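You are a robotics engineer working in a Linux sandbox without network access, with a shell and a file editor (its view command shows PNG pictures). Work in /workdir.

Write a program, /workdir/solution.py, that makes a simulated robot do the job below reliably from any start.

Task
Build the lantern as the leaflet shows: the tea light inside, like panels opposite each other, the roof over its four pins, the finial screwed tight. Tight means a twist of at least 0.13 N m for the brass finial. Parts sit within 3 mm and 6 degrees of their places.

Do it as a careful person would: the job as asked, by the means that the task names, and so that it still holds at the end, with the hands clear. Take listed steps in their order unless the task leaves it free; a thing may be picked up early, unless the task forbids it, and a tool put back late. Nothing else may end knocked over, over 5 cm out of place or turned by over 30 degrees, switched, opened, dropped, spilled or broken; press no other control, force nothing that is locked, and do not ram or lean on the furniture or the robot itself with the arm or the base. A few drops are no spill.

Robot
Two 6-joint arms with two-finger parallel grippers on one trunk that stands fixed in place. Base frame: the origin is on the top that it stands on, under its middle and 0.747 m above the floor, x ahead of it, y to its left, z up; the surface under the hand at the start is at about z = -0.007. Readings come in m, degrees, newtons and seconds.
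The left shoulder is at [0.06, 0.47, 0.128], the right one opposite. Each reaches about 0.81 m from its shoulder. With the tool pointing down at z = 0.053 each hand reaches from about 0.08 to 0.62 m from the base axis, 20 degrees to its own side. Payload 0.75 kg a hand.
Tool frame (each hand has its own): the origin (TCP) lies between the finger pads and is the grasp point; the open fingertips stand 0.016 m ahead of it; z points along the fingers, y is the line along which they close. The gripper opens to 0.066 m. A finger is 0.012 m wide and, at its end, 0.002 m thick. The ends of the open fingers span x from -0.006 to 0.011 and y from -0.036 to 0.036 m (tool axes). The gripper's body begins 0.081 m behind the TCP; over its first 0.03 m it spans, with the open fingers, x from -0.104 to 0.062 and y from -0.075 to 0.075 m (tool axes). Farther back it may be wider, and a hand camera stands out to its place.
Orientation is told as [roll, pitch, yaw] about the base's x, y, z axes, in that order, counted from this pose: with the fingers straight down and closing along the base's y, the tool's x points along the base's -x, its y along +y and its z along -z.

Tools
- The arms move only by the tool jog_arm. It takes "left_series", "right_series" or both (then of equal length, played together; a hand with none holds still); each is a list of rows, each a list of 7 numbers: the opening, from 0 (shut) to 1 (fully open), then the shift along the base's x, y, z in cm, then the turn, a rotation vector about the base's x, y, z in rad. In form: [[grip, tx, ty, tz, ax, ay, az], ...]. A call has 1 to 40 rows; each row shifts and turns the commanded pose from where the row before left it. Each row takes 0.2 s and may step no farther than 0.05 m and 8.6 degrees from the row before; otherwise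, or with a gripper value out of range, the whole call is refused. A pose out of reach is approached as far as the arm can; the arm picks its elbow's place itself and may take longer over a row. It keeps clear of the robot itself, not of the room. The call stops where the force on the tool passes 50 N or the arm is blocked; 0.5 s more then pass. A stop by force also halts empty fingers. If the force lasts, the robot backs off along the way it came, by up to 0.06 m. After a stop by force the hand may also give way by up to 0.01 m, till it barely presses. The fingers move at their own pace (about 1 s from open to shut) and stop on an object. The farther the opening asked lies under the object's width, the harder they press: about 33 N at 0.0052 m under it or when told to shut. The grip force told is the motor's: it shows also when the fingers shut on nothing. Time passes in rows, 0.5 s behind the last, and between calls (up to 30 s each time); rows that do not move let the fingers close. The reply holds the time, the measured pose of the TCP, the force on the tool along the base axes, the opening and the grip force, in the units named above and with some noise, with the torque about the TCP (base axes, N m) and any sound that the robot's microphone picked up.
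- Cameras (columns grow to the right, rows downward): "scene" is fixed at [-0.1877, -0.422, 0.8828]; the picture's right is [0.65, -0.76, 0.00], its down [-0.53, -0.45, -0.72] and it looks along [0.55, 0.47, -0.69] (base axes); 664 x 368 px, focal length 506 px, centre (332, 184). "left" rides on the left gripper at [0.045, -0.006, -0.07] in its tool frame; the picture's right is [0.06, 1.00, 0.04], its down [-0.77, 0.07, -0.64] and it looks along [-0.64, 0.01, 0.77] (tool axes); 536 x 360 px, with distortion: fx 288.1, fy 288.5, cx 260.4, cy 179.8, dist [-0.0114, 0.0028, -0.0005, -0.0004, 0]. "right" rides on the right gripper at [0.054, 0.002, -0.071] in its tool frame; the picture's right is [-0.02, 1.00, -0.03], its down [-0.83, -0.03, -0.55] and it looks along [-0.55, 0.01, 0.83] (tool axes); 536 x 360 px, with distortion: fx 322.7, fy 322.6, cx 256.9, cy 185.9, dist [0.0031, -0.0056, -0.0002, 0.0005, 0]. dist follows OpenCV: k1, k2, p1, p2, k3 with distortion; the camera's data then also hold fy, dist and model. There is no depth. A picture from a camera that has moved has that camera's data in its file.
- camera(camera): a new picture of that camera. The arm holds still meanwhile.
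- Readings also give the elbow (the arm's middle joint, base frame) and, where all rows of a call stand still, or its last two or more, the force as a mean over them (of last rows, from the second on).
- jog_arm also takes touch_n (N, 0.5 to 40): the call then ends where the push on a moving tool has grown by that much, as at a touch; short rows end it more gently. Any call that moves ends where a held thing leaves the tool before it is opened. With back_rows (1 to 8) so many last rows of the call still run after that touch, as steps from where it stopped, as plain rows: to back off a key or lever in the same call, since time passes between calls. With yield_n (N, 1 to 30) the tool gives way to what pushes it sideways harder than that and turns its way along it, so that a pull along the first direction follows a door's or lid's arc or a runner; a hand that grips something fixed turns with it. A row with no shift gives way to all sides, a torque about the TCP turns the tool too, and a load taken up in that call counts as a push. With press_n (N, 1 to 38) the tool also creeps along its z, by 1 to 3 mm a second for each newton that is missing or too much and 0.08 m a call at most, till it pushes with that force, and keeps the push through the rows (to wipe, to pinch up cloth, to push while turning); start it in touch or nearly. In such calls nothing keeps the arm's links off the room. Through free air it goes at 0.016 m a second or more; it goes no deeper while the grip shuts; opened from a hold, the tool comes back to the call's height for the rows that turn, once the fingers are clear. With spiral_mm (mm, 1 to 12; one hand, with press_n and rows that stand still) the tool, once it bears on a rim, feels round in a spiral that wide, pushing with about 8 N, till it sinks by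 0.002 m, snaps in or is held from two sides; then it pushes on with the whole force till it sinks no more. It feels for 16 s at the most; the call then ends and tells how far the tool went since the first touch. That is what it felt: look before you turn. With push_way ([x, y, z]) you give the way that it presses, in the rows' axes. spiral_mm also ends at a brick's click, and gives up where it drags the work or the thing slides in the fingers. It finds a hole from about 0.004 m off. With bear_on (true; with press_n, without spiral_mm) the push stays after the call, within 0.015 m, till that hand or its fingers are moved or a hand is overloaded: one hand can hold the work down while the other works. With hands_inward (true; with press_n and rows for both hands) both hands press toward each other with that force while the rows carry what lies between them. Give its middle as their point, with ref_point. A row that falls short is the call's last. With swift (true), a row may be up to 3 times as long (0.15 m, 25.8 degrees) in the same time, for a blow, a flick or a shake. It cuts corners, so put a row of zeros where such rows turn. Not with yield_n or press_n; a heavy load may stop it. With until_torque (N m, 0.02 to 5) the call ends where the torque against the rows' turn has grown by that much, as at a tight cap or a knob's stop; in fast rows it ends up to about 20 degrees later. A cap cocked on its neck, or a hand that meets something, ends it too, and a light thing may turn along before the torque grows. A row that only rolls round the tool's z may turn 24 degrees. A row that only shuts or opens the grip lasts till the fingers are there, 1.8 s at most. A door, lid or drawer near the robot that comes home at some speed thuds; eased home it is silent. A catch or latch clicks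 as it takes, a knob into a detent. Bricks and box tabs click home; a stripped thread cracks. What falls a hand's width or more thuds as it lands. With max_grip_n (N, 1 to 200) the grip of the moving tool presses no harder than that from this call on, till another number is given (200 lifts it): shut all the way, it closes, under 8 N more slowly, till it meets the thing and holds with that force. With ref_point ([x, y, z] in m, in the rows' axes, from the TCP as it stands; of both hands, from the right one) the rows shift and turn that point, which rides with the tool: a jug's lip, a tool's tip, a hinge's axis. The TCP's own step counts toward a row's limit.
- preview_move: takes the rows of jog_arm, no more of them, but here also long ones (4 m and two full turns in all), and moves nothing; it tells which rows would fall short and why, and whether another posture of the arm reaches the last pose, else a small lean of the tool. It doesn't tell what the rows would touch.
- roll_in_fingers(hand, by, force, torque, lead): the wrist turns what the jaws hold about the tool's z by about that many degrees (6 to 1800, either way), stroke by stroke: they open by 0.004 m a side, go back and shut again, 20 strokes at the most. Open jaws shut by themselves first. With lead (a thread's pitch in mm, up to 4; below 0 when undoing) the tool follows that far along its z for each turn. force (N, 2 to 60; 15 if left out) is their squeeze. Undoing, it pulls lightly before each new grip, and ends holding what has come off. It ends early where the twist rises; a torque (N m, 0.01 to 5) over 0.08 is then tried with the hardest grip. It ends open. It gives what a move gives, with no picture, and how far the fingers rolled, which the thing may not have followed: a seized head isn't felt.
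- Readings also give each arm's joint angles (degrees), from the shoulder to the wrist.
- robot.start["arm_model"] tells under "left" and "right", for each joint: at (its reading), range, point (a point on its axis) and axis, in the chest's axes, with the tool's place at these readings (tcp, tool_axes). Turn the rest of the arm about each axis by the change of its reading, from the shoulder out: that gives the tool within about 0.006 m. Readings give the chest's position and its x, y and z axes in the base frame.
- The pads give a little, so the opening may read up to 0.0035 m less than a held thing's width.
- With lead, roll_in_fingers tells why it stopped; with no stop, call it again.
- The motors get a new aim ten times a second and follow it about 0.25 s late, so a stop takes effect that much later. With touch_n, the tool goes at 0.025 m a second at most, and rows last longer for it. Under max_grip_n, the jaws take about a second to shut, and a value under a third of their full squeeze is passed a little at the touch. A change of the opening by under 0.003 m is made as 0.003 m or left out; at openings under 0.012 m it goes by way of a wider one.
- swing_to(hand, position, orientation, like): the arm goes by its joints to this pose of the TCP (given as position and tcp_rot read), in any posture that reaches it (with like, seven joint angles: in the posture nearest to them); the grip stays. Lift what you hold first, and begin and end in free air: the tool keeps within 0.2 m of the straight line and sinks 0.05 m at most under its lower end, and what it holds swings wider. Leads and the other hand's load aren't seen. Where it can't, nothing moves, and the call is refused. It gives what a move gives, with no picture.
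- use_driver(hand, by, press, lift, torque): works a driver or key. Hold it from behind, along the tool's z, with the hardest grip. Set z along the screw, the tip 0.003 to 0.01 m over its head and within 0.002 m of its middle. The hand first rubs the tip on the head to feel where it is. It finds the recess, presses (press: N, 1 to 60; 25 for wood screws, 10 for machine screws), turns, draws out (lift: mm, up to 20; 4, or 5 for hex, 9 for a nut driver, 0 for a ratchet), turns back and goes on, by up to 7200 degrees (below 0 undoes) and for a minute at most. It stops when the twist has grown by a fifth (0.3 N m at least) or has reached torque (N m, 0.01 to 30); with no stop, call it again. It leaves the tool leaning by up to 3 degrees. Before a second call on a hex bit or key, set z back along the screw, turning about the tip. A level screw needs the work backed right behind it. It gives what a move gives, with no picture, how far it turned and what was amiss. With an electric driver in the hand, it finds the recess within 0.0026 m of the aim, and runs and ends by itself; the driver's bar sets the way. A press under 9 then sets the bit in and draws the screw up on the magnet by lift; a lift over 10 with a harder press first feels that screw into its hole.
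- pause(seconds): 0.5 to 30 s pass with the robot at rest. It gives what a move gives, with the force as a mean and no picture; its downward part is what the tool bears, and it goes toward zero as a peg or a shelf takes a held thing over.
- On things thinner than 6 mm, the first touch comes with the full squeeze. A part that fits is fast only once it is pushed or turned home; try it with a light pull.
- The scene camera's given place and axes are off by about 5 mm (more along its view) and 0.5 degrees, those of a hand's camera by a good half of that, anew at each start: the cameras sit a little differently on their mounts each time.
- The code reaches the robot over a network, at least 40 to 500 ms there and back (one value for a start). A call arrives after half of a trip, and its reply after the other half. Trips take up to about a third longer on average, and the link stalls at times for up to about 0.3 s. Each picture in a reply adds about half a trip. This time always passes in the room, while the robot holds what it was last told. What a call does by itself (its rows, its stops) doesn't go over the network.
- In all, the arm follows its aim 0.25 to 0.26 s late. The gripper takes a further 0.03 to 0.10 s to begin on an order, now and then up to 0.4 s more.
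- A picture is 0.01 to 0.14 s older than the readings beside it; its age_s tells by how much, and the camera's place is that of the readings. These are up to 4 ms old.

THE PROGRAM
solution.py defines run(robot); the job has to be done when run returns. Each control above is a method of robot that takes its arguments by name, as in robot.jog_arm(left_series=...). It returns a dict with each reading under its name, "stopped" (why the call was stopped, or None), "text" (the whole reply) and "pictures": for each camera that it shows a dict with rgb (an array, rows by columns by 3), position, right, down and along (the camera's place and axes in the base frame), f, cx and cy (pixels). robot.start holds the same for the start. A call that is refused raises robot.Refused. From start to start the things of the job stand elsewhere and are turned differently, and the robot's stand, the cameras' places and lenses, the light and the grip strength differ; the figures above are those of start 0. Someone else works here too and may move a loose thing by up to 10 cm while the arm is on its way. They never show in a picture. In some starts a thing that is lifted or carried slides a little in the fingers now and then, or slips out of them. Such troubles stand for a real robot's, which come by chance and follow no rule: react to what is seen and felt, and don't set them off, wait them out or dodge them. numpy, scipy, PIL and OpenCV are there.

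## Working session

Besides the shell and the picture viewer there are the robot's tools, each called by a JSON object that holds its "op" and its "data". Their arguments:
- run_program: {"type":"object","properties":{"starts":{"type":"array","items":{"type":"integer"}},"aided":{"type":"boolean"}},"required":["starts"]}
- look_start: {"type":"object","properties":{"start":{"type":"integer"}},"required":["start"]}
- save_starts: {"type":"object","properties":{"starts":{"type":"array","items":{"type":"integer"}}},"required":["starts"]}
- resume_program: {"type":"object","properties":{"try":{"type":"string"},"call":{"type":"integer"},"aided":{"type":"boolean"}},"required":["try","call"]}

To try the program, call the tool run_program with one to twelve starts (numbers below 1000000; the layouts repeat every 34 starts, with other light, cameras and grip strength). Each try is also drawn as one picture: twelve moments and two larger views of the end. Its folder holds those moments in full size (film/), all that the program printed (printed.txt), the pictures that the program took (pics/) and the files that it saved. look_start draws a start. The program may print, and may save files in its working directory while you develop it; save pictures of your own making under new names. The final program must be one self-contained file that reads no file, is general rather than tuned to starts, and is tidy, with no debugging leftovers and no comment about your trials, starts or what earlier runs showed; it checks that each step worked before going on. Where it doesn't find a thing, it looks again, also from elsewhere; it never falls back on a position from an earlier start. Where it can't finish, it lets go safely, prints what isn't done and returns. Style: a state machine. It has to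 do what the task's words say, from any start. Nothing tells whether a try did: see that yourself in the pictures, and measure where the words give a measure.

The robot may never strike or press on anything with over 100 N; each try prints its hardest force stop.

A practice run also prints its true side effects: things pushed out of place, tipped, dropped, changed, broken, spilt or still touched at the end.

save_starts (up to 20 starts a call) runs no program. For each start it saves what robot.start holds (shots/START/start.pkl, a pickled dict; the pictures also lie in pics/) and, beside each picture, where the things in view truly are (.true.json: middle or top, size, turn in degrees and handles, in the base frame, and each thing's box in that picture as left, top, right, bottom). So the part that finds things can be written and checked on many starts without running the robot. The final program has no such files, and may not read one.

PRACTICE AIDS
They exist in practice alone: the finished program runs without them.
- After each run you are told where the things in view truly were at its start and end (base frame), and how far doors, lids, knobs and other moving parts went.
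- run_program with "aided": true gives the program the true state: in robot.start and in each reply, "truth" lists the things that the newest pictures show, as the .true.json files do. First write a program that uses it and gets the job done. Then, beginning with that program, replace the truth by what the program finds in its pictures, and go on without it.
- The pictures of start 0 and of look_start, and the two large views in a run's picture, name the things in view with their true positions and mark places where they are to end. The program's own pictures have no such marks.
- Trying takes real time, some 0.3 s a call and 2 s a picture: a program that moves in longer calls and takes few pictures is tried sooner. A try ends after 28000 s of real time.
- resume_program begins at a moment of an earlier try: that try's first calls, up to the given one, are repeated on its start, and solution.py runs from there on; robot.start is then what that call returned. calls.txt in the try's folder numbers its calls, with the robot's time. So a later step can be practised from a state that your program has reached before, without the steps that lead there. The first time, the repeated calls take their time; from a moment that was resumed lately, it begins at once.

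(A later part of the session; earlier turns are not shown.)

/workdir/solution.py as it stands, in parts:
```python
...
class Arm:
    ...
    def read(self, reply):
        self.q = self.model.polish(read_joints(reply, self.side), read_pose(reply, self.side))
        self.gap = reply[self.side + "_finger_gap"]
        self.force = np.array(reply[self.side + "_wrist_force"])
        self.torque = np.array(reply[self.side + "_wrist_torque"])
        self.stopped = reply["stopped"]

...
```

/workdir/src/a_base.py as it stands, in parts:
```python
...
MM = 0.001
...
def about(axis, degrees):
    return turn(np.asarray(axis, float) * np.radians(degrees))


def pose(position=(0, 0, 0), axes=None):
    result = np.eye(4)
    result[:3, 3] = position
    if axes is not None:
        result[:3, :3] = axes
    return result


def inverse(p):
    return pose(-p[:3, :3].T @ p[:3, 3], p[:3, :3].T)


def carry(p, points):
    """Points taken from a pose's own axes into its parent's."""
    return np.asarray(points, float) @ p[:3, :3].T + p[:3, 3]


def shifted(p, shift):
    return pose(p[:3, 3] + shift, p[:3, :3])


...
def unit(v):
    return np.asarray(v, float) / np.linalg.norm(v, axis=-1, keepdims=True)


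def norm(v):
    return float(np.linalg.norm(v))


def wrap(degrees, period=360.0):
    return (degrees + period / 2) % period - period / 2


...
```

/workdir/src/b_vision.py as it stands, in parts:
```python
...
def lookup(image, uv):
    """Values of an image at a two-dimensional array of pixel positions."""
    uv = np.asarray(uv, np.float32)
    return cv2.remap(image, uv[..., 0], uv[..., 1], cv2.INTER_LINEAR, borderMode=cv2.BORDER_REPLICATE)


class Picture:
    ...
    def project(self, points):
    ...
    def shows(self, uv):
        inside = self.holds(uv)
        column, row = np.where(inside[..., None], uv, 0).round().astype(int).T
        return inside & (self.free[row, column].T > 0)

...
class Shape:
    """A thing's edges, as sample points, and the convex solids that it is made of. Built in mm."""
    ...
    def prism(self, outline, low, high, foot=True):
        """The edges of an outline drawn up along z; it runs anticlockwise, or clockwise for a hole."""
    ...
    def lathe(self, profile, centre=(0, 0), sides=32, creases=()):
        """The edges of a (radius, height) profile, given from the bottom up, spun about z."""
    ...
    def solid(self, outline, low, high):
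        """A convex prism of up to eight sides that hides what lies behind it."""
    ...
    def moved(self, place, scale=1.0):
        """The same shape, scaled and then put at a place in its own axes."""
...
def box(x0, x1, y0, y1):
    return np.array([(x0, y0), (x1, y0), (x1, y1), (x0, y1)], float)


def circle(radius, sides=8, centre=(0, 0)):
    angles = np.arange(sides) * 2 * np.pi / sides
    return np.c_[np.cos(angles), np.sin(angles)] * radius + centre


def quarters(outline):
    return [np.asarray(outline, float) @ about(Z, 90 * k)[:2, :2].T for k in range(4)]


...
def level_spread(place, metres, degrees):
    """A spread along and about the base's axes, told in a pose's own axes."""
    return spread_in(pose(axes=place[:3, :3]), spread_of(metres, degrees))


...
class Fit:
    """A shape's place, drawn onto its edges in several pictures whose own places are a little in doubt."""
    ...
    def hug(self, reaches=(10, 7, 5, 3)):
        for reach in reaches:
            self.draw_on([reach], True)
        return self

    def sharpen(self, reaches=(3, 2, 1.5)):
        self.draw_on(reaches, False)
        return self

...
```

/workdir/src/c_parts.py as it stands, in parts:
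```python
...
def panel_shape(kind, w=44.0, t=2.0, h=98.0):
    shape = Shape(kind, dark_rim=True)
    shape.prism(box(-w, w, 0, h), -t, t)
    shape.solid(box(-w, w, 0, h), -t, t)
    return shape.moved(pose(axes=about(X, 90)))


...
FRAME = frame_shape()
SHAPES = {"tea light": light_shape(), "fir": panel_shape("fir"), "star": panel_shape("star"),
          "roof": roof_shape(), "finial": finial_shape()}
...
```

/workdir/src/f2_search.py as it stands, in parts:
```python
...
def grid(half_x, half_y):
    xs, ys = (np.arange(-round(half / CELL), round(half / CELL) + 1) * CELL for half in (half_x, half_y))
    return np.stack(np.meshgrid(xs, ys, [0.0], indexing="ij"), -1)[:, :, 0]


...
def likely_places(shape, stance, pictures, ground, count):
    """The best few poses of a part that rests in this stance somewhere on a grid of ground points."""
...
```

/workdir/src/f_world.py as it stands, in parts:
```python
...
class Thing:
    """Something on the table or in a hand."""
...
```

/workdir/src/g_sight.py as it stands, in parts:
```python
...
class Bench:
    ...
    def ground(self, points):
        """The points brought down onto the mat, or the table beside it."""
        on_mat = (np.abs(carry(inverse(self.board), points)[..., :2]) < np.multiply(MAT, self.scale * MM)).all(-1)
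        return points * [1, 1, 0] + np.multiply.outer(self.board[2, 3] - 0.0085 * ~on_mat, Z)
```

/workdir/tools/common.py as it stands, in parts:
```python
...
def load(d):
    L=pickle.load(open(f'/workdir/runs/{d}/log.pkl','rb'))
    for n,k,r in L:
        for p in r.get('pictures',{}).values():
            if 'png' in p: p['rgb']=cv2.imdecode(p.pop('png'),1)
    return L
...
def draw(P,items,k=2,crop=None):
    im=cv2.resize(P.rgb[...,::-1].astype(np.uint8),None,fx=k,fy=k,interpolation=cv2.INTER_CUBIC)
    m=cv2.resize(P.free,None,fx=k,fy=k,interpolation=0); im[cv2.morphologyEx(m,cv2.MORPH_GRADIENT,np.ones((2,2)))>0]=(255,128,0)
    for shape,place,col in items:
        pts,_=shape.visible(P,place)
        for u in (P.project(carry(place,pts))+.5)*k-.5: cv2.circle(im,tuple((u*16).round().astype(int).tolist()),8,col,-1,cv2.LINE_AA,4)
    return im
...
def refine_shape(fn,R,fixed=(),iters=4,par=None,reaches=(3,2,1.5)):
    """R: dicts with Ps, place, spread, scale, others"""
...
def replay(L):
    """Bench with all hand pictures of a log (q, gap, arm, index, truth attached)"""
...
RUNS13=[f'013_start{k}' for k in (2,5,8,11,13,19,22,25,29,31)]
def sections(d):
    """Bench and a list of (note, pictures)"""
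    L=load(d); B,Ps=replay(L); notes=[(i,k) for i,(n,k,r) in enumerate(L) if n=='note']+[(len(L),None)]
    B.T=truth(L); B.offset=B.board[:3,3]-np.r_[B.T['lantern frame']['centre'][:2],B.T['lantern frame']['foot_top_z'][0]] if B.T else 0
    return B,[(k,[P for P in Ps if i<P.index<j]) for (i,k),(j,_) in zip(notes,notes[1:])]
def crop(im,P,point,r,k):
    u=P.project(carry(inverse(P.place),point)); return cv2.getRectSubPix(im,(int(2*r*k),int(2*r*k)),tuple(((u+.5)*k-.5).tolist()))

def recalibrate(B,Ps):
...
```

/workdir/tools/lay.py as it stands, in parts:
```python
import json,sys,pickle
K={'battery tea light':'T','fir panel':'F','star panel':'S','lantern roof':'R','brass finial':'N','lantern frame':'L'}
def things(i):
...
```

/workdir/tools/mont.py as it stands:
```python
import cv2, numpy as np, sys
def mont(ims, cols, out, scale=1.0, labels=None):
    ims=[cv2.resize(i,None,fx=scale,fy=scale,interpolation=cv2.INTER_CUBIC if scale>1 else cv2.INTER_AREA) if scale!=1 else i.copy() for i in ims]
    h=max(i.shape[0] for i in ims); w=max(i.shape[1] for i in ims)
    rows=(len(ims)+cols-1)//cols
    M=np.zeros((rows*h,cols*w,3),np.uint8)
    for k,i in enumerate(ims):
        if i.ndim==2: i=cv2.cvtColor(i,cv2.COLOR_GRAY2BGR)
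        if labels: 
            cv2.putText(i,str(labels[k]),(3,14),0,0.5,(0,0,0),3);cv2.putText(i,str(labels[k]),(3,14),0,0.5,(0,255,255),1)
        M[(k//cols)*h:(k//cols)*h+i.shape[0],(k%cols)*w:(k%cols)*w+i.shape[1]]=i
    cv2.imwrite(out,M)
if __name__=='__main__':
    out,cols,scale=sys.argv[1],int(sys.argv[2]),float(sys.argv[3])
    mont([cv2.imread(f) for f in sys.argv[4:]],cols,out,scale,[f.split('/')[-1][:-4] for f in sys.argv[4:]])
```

```bash
cd /workdir && rm -f view/* && cat > /tmp/a.py <<'EOF'
exec(open('/workdir/tools/common.py').read())
out=pickle.load(open('/tmp/close.pkl','rb'))
R={k:[] for k in out}
for d in RUNS13:
    B,Ps=replay(load(d))
    for k in out:
        for dd,idx,place in out[k]:
            if dd==d:
                a=dict(Ps=[P for P in Ps if P.index in idx],place=place,spread=level_spread(place,(.005,.005,.003),(2,2,10)),scale=B.scale,z=B.ground(place[:3,3])[2])
                if Fit(SHAPES[k].moved(np.eye(4),B.scale),place,a['spread'],a['Ps']).sharpen().support>(.75 if k in('fir','star') else .6): R[k].append(a)
    del Ps,B
def pan(w=44.,t=2.,h=98.): return panel_shape('star',w,t,h)
ims=[]
for k,fn in (('fir',pan),('star',pan),('roof',roof_shape),('tea light',light_shape),('finial',finial_shape)):
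    par=refine_shape(fn,R[k],fixed=('z0',) if k=='finial' else (),iters=7)
    print(k,'z',np.array([a['place'][2,3]-a['z'] for a in R[k]])*1000,'tilt',np.degrees([np.arccos(a['place'][2,2]) for a in R[k]]).round(1))
    if k in('fir','star'):
        xs,zs=np.meshgrid(np.arange(-50,50,1/6),np.arange(104,-6,-1/6)); acc=[]
        for a in R[k]:
            for v in a['fit'].views:
                eye=inverse(v.seen)[:3,3]
                if abs(unit(eye-.05*Z)[1])>.35:
                    pts=np.stack([xs,0*xs+2*np.sign(eye[1]),zs],-1)*MM*a['scale']; acc.append(lookup(v.picture.rgb,v.picture.project(carry(v.seen,pts))))
        im=(np.mean(acc,0)[...,::-1]*2.2).clip(0,255).astype(np.uint8).copy(); im[24::60,::3]=200; im[::3,::60]=200; ims.append(im)
    elif k!='tea light':
        v=R[k][2]['fit'].views[1]; kk=6 if k=='finial' else 2
        ims.append(crop(draw(v.picture,[(v.shape,v.seen,(255,255,0))],kk),v.picture,carry(R[k][2]['place'],.015*Z),300/kk,kk))
mont(ims,2,'view/a.png')
EOF
time python3 /tmp/a.py
```

```text
sup [0.84 0.92 0.83 0.9  0.92 0.86 0.92 0.83 0.93 0.86 0.81 0.85 0.86] w=43.52, t=1.88, h=97.36
fir z [-0.57 -0.14  0.8   0.16  0.22  0.59  0.46  1.31  0.73  0.09  1.61  1.17  0.63] tilt [0.1 0.1 0.2 0.2 0.1 0.1 0.  0.2 0.1 0.  0.2 0.2 0.6]
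sup [0.97 0.89 0.84 0.94 0.87 0.91 0.96 0.95 0.89 0.89 0.91 0.86 0.81 0.81 0.88 0.85 0.83 0.89] w=43.54, t=1.85, h=96.66
star z [ 0.69  1.78  1.64  0.36 -1.4   1.51  1.3   0.96  0.47  1.51  1.42  2.29  1.99  0.95  2.39  1.66  1.84  1.53] tilt [0.2 0.1 0.4 0.1 0.1 0.4 0.2 0.2 0.2 0.2 0.1 0.1 0.4 0.3 0.1 0.1 0.1 0.1]
sup [0.89 0.85 0.93 0.9  0.91 0.89 0.9  0.85 0.92 0.91] w=61.83, z1=4.70, r=38.18, z2=10.41, b=17.40, z3=30.97, sr=2.41, z4=41.08, hr=3.27, p=48.98
roof z [2.59 2.56 1.86 3.53 2.23 2.25 1.95 1.9  2.91 2.45] tilt [0.1 0.1 0.2 0.1 0.1 0.1 0.2 0.3 0.1 0.1]
sup [0.98 0.98 0.99 0.98 0.98 0.98 0.98 0.97 0.99 0.99] r=18.59, h=15.73, f0=2.96, f1=4.19, z1=21.38, f2=2.61, z2=30.54, z3=34.51
tea light z [2.13 2.9  1.84 3.67 2.39 1.77 2.32 2.52 2.7  2.3 ] tilt [0.2 0.2 0.3 0.2 0.3 0.3 0.4 0.1 0.3 0.3]
sup [0.94 0.76 0.88 0.84 0.9  0.8  0.83 0.84 0.84 0.82] r=13.41, z0=0.50, z1=13.09, r2=10.64, z2=17.25, r3=5.03, z3=20.29, r4=7.15, z4=25.24, r5=5.42, z5=30.33, z6=34.92, hr=3.02
finial z [12.91 13.62 13.9  13.02 14.33 15.16 17.94 14.93 14.36 12.91] tilt [ 89.5  89.7  89.9  89.5  90.1  90.4 110.8  89.9  89.8  87.2]
real	0m15.269s
user	0m14.941s
sys	0m0.475s
```

View /workdir/view/a.png

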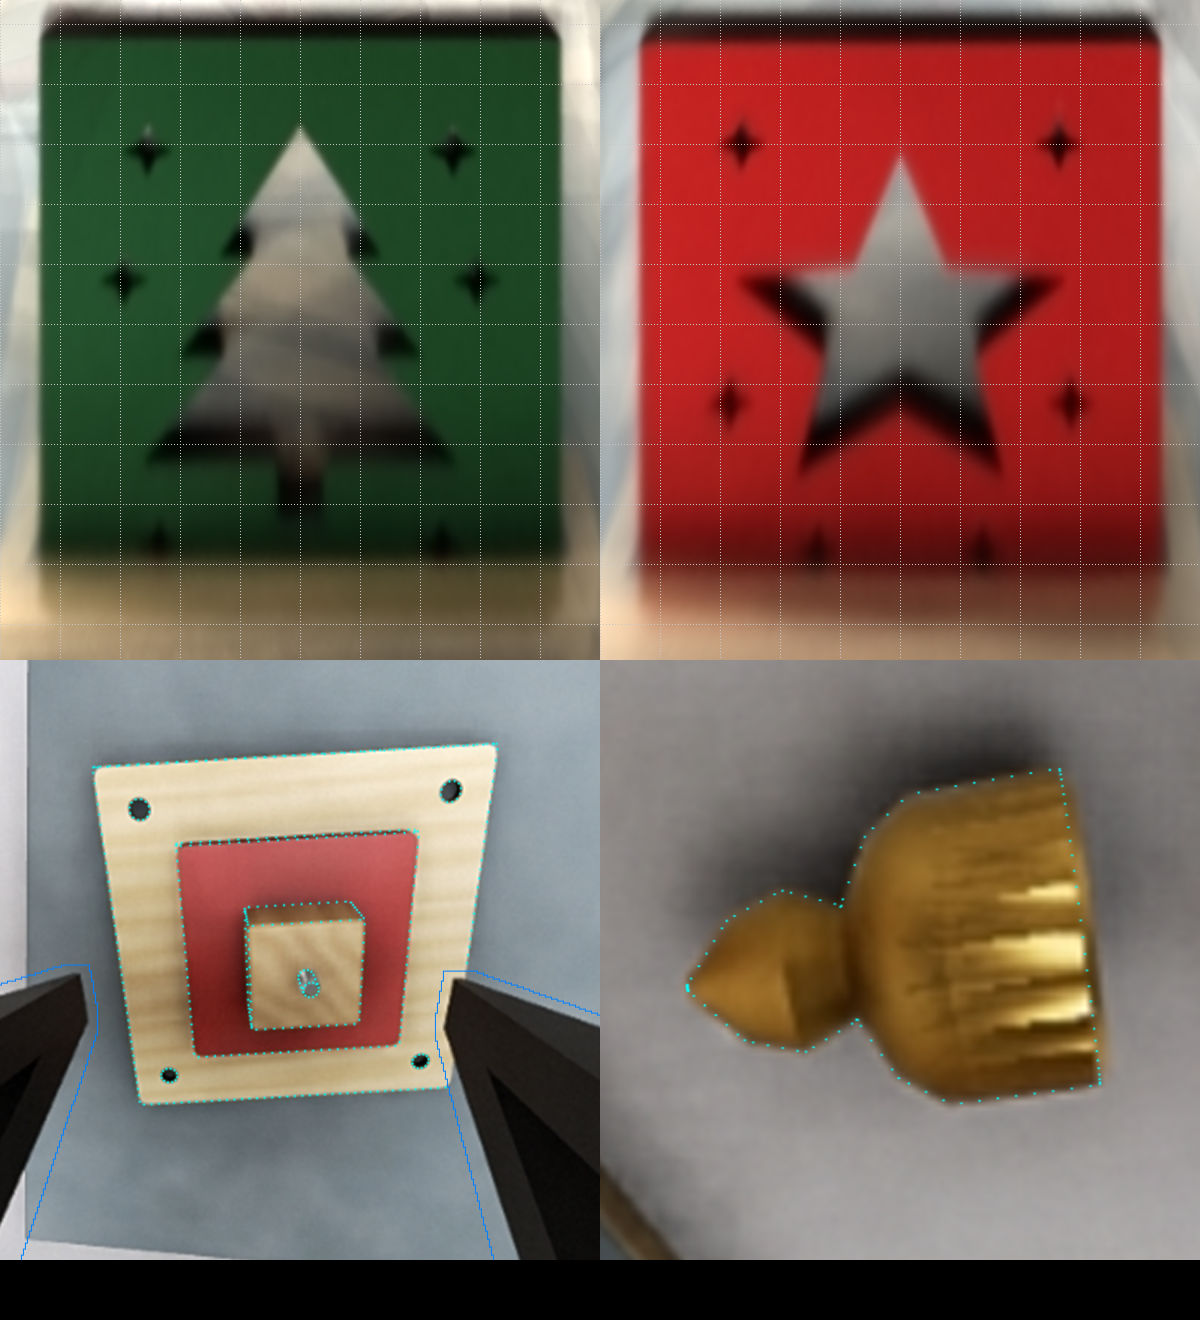

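```bash
cd /workdir && cp src/c_parts.py tools/parts_param.py && cat > src/c_parts.py <<'EOF'
# ------------------------------------------------------------------- parts
# Measures in mm, for a frame that is 116 mm wide; all parts are scaled with the frame.

FLOOR, POST_TOP, PIN_TOP, PIN, SLOT = 14.5, 113.0, 122.8, 49.0, 47.07
PANEL_HALF, PANEL_TOP = 43.55, 97.3
LIGHT_RADIUS, LIGHT_TOP = 18.6, 16.6
ROOF_HALF, BLOCK_HALF, BLOCK_FOOT, BLOCK_TOP, STUD_TOP = 61.8, 17.4, 11.3, 31.9, 42.0
FINIAL_RADIUS = 13.4


def frame_shape():
    shape = Shape("wood", 3.0)
    outer, inner, near, far, deep = 54.38, 39.7, 45.02, 49.12, 44.38
    shape.prism(square(58), -1.5, FLOOR)
    shape.solid(square(58), -1.5, FLOOR)
    shape.prism(circle(25.47, 40), FLOOR, 19.3, foot=False)
    shape.prism(circle(19.88, 40)[::-1], FLOOR, 19.3, foot=False)
    post = [(outer, inner), (outer, outer), (inner, outer), (inner, far), (deep, far), (deep, deep), (far, deep), (far, inner)]
    for outline in quarters(post) + quarters(box(inner, near, inner, near)):
        shape.prism(outline, FLOOR, POST_TOP)
    for outline in quarters(box(inner, outer, inner, outer)):
        shape.solid(outline, FLOOR, POST_TOP)
    for centre in quarters((PIN, PIN)):
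        shape.lathe([(3.14, POST_TOP), (2.9, POST_TOP + 4), (1.6, PIN_TOP)], centre, 8, creases=(0, 2))
        shape.solid(circle(2.2, 8, centre), POST_TOP, PIN_TOP - 1)
    for outline in quarters([(69.8, 38.2), (69.8, 69.8), (38.2, 69.8), (38.2, 57), (57, 57), (57, 38.2)]):
        shape.prism(outline, -1.5, 7.6)
    for outline in quarters(box(38.2, 69.8, 38.2, 69.8)):
        shape.solid(outline, -1.5, 7.6)
    return shape


def panel_shape(stuff, half_cut):
    """An upright panel, x along its width; half_cut is one side of its cut-out, from the top down."""
    shape = Shape(stuff, dark_rim=True)
    outline = box(-PANEL_HALF, PANEL_HALF, 0, PANEL_TOP)
    shape.prism(outline, -1.87, 1.87)
    shape.prism(half_cut + [(-x, z) for x, z in half_cut[::-1] if x], -1.87, 1.87)
    shape.solid(outline, -1.87, 1.87)
    return shape.moved(pose(axes=about(X, 90)))


def roof_shape():
    shape = Shape("roof", 3.0, dark_rim=True)
    for half, low, high in ((ROOF_HALF, 0.5, 5.6), (38.2, 5.6, BLOCK_FOOT), (BLOCK_HALF, BLOCK_FOOT, BLOCK_TOP)):
        shape.prism(square(half), low, high)
        shape.solid(square(half), low, high)
    for centre in quarters((PIN, PIN)):
        shape.prism(circle(3.27, 12, centre)[::-1], 0.5, 5.6)
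    shape.prism(circle(2.4, 12), BLOCK_TOP, STUD_TOP)
    shape.solid(circle(2.3), BLOCK_TOP, STUD_TOP)
    return shape


def light_shape():
    shape = Shape("light", 2.0)
    shape.prism(circle(LIGHT_RADIUS, 48), 0.5, LIGHT_TOP)
    shape.lathe([(3.0, 18.1), (4.2, 22.3), (2.6, 31.4), (0.4, 35.4)], sides=12)
    shape.solid(circle(LIGHT_RADIUS), 0, LIGHT_TOP)
    shape.solid(circle(2.6), LIGHT_TOP, 33)
    return shape


def finial_shape():
    shape = Shape("brass", 1.5)
    shape.lathe([(FINIAL_RADIUS, 0.3), (FINIAL_RADIUS, 12.9), (10.6, 17.1), (5.0, 20.1), (7.15, 25.0),
                 (5.4, 30.1), (0.3, 34.7)], creases=[0])
    shape.prism(circle(3, 12)[::-1], 0, 8)
    for radius, low, high in ((FINIAL_RADIUS, 0, 12.9), (10.6, 12.9, 17.1), (5.0, 17.1, 30.1), (6.2, 22.6, 27.5)):
        shape.solid(circle(radius), low, high)
    return shape


FRAME = frame_shape()
SHAPES = {
    "tea light": light_shape(),
    "fir": panel_shape("fir", [(0, 83.5), (13.3, 61.2), (7.5, 61.2), (20.2, 44.3), (13, 44.3), (26.2, 26.7),
                               (3.8, 26.7), (3.8, 17.7)]),
    "star": panel_shape("star", [(0, 79.7), (7.5, 60.2), (27.3, 59.1), (12.2, 45.6), (17, 25.2), (0, 36.6)]),
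    "roof": roof_shape(),
    "finial": finial_shape(),
}

# The ways in which a part can rest: its pose on the ground, the heights to search at, the turns to try.
UPRIGHT_PANEL = (np.eye(4), (0.02, 0.075, 0.085, 0.093), range(0, 180, 5))
STANCES = {
    "tea light": [(np.eye(4), (0.015,), (0,))],
    "fir": [UPRIGHT_PANEL],
    "star": [UPRIGHT_PANEL],
    "roof": [(np.eye(4), (0.004,), range(0, 90, 5))],
    "finial": [(pose((-0.012, 0, 0.013), about(Y, 90)), (0.013,), range(0, 360, 15)),
               (pose((-0.012, 0, 0.0165), about(Y, 110)), (0.013,), range(0, 360, 15)),
               (np.eye(4), (0.008, 0.025), (0,))],
}
EOF
python3 - <<'EOF'
s=open('/workdir/src/b_vision.py').read()
s=s.replace('''def circle(''','''def square(half):
    return box(-half, half, -half, half)


def circle(''')
open('/workdir/src/b_vision.py','w').write(s)
EOF
cat > /tmp/a.py <<'EOF'
exec(open('/workdir/tools/common.py').read())
for d in RUNS13:
    L=load(d); B,Ps=replay(L); B.board=shifted(B.board,.0015*Z); r=recalibrate(B,Ps)
    raw=pickle.load(open(f'runs/{d}/log.pkl','rb')); raw[B.calib_index][1].update(errors=[a.errors for a in B.arms],board=B.board,scale=B.scale); pickle.dump(raw,open(f'runs/{d}/log.pkl','wb'))
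import collections
for s in range(34):
    T={}
    for f in glob.glob(f'shots/{s}/pics/*.true.json'):
        d=json.load(open(f))
        for t in (d if isinstance(d,list) else d.get('things',d)): T[t['name']]=t
    if 'lantern frame' not in T: continue
    F=T['lantern frame']; b=inverse(pose((*F['centre'][:2],F['foot_top_z'][0]),about(Z,wrap(F['yaw'],90))))
    print(s,F['centre'][:2],*[(n[:3],(carry(b,T[n]['centre'])*1000).round().astype(int).tolist(),T[n]['tilt']) for n in ('brass finial','battery tea light','lantern roof') if n in T])
EOF
python3 /tmp/a.py | tr -d "'(),"
cat > /tmp/b.py <<'EOF'
exec(open('/workdir/tools/common.py').read())
for d in RUNS13:
    B,S=sections(d); Ps=[P for k,Q in S if k['tag']=='survey' for P in Q]; t0=time.time()
    frame=Thing('frame',FRAME.moved(np.eye(4),B.scale),B.board); G=B.ground(B.board[:3,3]+[-.04,0,0]+grid(.22,.42)); line=d[4:]
    for kind in SHAPES:
        sh=SHAPES[kind].moved(np.eye(4),B.scale); tr=[np.array(k['thing']['centre'])+B.offset for k,_ in S if k['tag']=='close' and kind in k['thing']['name']]
        line+=' |'+kind[:3]
        for place,sc in likely_places(sh,STANCES[kind][0],Ps,G,4):
            f=Fit(sh,place,level_spread(place,(.005,.005,.002),(2,2,10)),Ps,[frame]).hug((7,5,3)).sharpen()
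            ok=min(norm((f.place[:3,3]-c)[:2]) for c in tr)<(.025 if kind=='finial' else .01)
            line+=' %s%d/%d'%('*' if ok else '',sc*100,f.support*100)
    print(line,'%.0fs'%(time.time()-t0))
EOF
python3 /tmp/b.py
```

```text
0 [0.375 0.055] bra [-120 23 13] 90 bat [-81 -103 18] 0 lan [57 -289 21] 0
1 [0.379 0.017] bra [-113 46 13] 90 bat [-87 -316 18] 0 lan [59 -234 21] 0
2 [0.32 0.071] bra [-169 -120 5] 90 bat [-1 -240 19] 0 lan [131 -326 22] 0
3 [0.346 0.036] bra [-83 -266 13] 90 bat [-85 -114 18] 0 lan [29 -242 21] 0
4 [0.353 0.0] bra [-184 -134 5] 90 bat [-50 -135 18] 0 lan [56 -233 21] 0
5 [0.352 -0.024] bra [-125 112 13] 90 bat [-93 -163 18] 0 lan [64 -287 21] 0
6 [0.338 -0.002] bra [-88 -269 13] 90 bat [-53 -177 18] 0 lan [103 -333 21] 0
7 [0.341 -0.016] bra [-152 -110 4] 90 bat [-52 -125 17] 0 lan [47 -272 20] 0
8 [0.297 0.044] bra [-174 -123 5] 90 bat [-64 -99 18] 0 lan [-19 -262 20] 0
9 [0.372 -0.045] bra [-123 -88 13] 90 bat [-48 -110 17] 0 lan [24 -233 20] 0
10 [0.348 0.119] bra [-136 -5 12] 90 bat [-72 -286 17] 0 lan [76 -316 20] 0
11 [0.357 0.081] bra [-166 -140 4] 90 bat [1 -206 17] 0 lan [119 -287 20] 0
12 [0.371 0.076] bra [-152 -146 4] 90 bat [-54 -303 18] 0 lan [76 -301 21] 0
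13 [0.344 0.063] bra [-160 -94 4] 90 bat [-48 -196 17] 0 lan [86 -256 20] 0
15 [0.361 -0.025] bra [-125 -75 13] 90 bat [-47 -289 18] 0 lan [126 -295 21] 0
16 [0.357 -0.023] bra [-77 -156 13] 90 bat [-5 -284 17] 0 lan [124 -297 20] 0
17 [0.343 0.029] bra [-83 -112 14] 90 bat [-72 -196 19] 0 lan [16 -295 22] 0
18 [0.318 0.0] bra [-121 -179 14] 90 bat [-75 -156 19] 0 lan [-9 -313 22] 0
19 [0.335 -0.031] bra [-71 -166 13] 90 bat [-71 -115 18] 0 lan [5 -291 21] 0
20 [0.377 0.022] bra [-90 29 13] 90 bat [-51 -198 18] 0 lan [87 -321 21] 0
21 [0.366 -0.004] bra [-99 -46 13] 90 bat [-59 -130 18] 0 lan [-66 -274 21] 0
22 [0.356 -0.033] bra [-192 -134 2] 114 bat [-66 -115 18] 0 lan [68 -214 21] 0
23 [0.366 -0.011] bra [-118 -142 13] 90 bat [-63 -141 18] 0 lan [68 -308 21] 0
24 [0.338 0.062] bra [-105 -13 13] 90 bat [-57 -139 18] 0 lan [28 -287 21] 0
25 [0.371 -0.035] bra [-78 -343 13] 90 bat [-55 -119 18] 0 lan [82 -289 21] 0
26 [0.377 0.012] bra [-65 -154 13] 90 bat [-55 -302 18] 0 lan [93 -324 21] 0
27 [0.359 0.064] bra [-98 -70 13] 90 bat [-53 -283 17] 0 lan [69 -250 20] 0
28 [0.334 0.097] bra [-184 -113 4] 90 bat [-59 -142 17] 0 lan [102 -313 20] 0
29 [0.276 -0.038] bra [-107 -10 13] 90 bat [-96 -166 18] 0 lan [33 -312 21] 0
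30 [0.337 0.024] bra [-96 -141 14] 90 bat [-56 -319 19] 0 lan [35 -281 22] 0
31 [0.362 -0.029] bra [-108 -72 12] 90 bat [-65 -161 17] 0 lan [32 -277 20] 0
32 [0.302 -0.006] bra [-101 -38 13] 90 bat [-60 -171 17] 0 lan [29 -273 20] 0
33 [0.365 0.116] bra [-111 -140 13] 90 bat [-78 -283 18] 0 lan [60 -302 21] 0
start2 |tea *79/95 62/49 59/28 58/25 |fir *45/65 *44/79 |sta *38/84 *35/64 16/26 14/31 |roo *65/89 57/36 21/11 21/11 |fin *59/93 3s
start5 |tea *76/86 63/46 56/0 55/0 |fir *47/69 *41/69 |sta *38/87 *30/81 18/29 14/19 |roo *81/86 58/37 20/21 19/11 |fin *51/75 3s
start8 |tea *71/90 67/52 57/36 55/28 |fir |sta |roo *83/90 58/41 20/14 19/14 |fin *52/94 3s
start11 |tea *82/89 64/51 61/47 59/36 |fir |sta |roo *75/82 58/37 26/12 21/25 |fin *49/88 16/43 3s
start13 |tea *76/90 63/44 57/0 56/0 |fir |sta |roo *83/91 61/37 34/29 31/21 |fin *56/85 3s
start19 |tea *71/90 69/51 57/0 57/0 |fir *52/86 *45/83 28/33 |sta *31/80 *20/80 13/21 12/33 |roo *81/91 58/38 24/16 22/14 |fin *57/38 12/42 3s
start22 |tea 65/47 62/30 61/30 58/37 |fir *52/86 *47/71 |sta *34/85 *31/83 14/21 14/20 |roo *85/89 57/41 21/18 20/14 |fin *60/48 3s
start25 |tea *74/89 67/47 60/28 59/36 |fir *42/66 *40/77 26/27 |sta *50/68 *47/69 19/26 12/23 |roo *74/86 59/36 21/8 18/16 |fin *46/65 3s
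start29 |tea *74/94 70/48 59/36 58/4 |fir *40/65 *39/76 |sta *47/90 *39/79 25/39 12/29 |roo *83/93 59/42 23/12 19/13 |fin *67/50 14/39 13/34 3s
start31 |tea *75/89 68/47 59/0 58/29 |fir *41/65 |sta *54/88 *32/81 20/37 16/24 |roo *88/88 58/36 26/15 21/9 |fin *60/39 3s/workdir/src/f2_search.py:28: RuntimeWarning: invalid value encountered in divide
  return (inside / inside.sum() - 0.8 * round_it / round_it.sum()).reshape(points.shape[:2]).astype(np.float32)
```

```bash
cd /workdir && rm -f view/* && cat > /tmp/b.py <<'EOF'
exec(open('/workdir/tools/common.py').read())
ims=[]
for d in ('013_start19','013_start29','013_start31'):
    B,S=sections(d); Ps=[P for k,Q in S if k['tag']=='survey' for P in Q]; t0=time.time()
    print([(P.index,t['centre'][:2],t['yaw']) for k,Q in S for P in Q for t in P.truth if 'finial' in t['name']][::3])
    frame=Thing('frame',FRAME.moved(np.eye(4),B.scale),B.board); G=B.ground(B.board[:3,3]+[-.04,0,0]+grid(.22,.42))
    sh=SHAPES['finial'].moved(np.eye(4),B.scale)
    place,sc=likely_places(sh,STANCES['finial'][0],Ps,G,1)[0]
    f=Fit(sh,place,level_spread(place,(.005,.005,.002),(2,2,10)),Ps,[frame]).hug((7,5,3)).sharpen()
    for v in [v for v in f.views if v.count>20][:7]:
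        ims.append(crop(draw(v.picture,[(v.shape,v.seen,(255,255,0)),(v.shape,inverse(v.picture.place)@place,(0,0,255))],4),v.picture,carry(f.place,.015*Z),28,4))
mont(ims,7,'view/a.png')
EOF
python3 /tmp/b.py
```

```text
[(64, [0.264, -0.197], 18.0), (70, [0.264, -0.197], 18.0), (78, [0.264, -0.197], 18.0), (84, [0.264, -0.197], 18.0), (91, [0.264, -0.197], 18.0), (98, [0.264, -0.197], 18.0), (105, [0.264, -0.197], 18.0), (112, [0.264, -0.197], 18.0), (120, [0.264, -0.197], 18.0), (127, [0.264, -0.197], 18.0), (134, [0.264, -0.197], 18.0), (141, [0.264, -0.197], 18.0), (148, [0.264, -0.197], 18.0)]
[(66, [0.169, -0.052], -14.0), (72, [0.169, -0.052], -14.0), (80, [0.169, -0.052], -14.0), (86, [0.169, -0.052], -14.0), (93, [0.169, -0.052], -14.0), (100, [0.169, -0.052], -14.0), (107, [0.169, -0.052], -14.0), (114, [0.169, -0.052], -14.0), (122, [0.169, -0.052], -14.0), (129, [0.169, -0.052], -14.0), (136, [0.169, -0.052], -14.0), (143, [0.169, -0.052], -14.0), (150, [0.169, -0.052], -14.0)]
[(66, [0.253, -0.099], -42.0), (72, [0.253, -0.099], -42.0), (80, [0.253, -0.099], -42.0), (86, [0.253, -0.099], -42.0), (93, [0.253, -0.099], -42.0), (100, [0.253, -0.099], -42.0), (107, [0.253, -0.099], -42.0), (114, [0.253, -0.099], -42.0), (122, [0.253, -0.099], -42.0), (129, [0.253, -0.099], -42.0), (136, [0.253, -0.099], -42.0), (143, [0.253, -0.099], -42.0), (150, [0.253, -0.099], -42.0)]
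```

View /workdir/view/a.png

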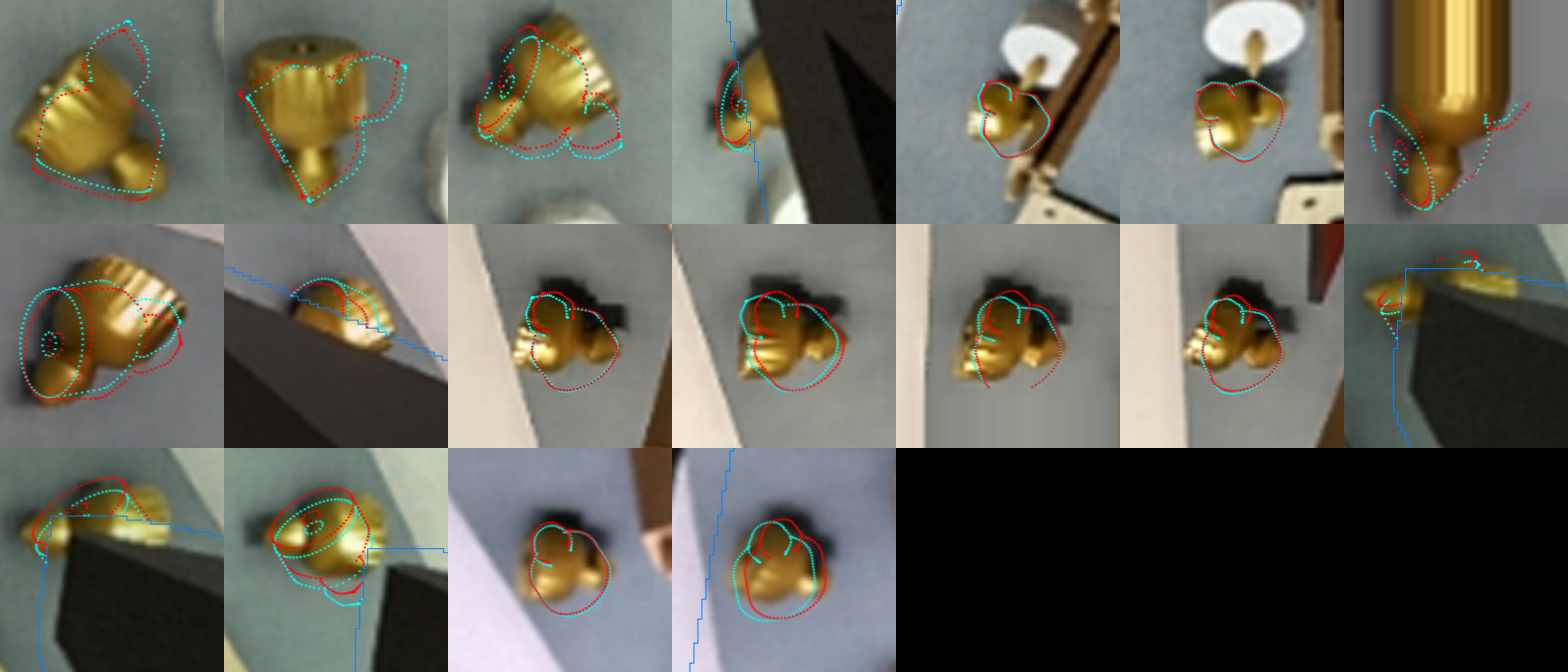

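```bash
cd /workdir && rm -f view/* && cat > /tmp/a.py <<'EOF'
exec(open('/workdir/tools/common.py').read())
im=np.full((640,1300,3),255,np.uint8)
def px(p): return (int(500-p[1]*1000),int(280-p[0]*1000))
for s in range(34):
    T=[]
    for f in glob.glob(f'shots/{s}/pics/*.true.json')+glob.glob(f'shots/{s+34}/pics/*.true.json'):
        d=json.load(open(f)); T+=(d if isinstance(d,list) else d.get('things',d))
    F=[t for t in T if t['name']=='lantern frame']
    if not F: continue
    F=F[0]; b=inverse(pose((*F['centre'][:2],F['foot_top_z'][0]),about(Z,wrap(F['yaw'],90))))
    for t in T:
        c=carry(b,t['centre']); n=t['name']
        if 'panel' in n or 'leaflet' in n:
            w=np.array(t['size'])/2; pts=carry(b@pose(t['centre'],about(Z,t['yaw'])),np.c_[box(-w[0],w[0],-w[1],w[1]),np.zeros(4)])
            cv2.polylines(im,[np.array([px(p) for p in pts])],True,(0,140,0) if 'fir' in n else (0,0,200) if 'star' in n else (170,170,170),1)
        elif 'beeswax' in n: cv2.circle(im,px(c),10,(0,160,255) if t['tilt']<30 else (255,0,255),2)
        elif 'cup' in n: cv2.circle(im,px(c),20,(0,100,100),1)
        elif 'finial' in n: cv2.circle(im,px(c),13,(0,0,0),1)
        elif 'tea' in n: cv2.circle(im,px(c),18,(255,100,0),1)
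cv2.rectangle(im,px((.143,.375)),px((-.143,-.375)),(0,0,0)); cv2.rectangle(im,px((.058,.058)),px((-.058,-.058)),(0,0,0))
for y in np.arange(-.7,.5,.1): cv2.putText(im,'%.1f'%y,px((-.34,y)),0,.4,(0,0,0))
ims=[]
for d in RUNS13[:8]:
    B,S=sections(d); Ps=[P for k,Q in S if k['tag']=='survey' for P in Q if P.arm is B.left]
    G=carry(B.board,(grid(.16,.16)+[0,.23,.01])[::-1,::-1]); acc=0;n=0
    for P in Ps:
        uv=P.project(carry(inverse(P.place),G)); w=P.shows(uv)[...,None]; acc=acc+w*lookup(P.rgb,uv); n=n+w
    ims.append(cv2.resize((acc/np.maximum(n,1))[...,::-1].astype(np.uint8),(325,325)))
cv2.imwrite('view/a.png',np.vstack([im,np.hstack(ims[:4]),np.hstack(ims[4:])]))
EOF
python3 /tmp/a.py
```

```text
(no output)
```

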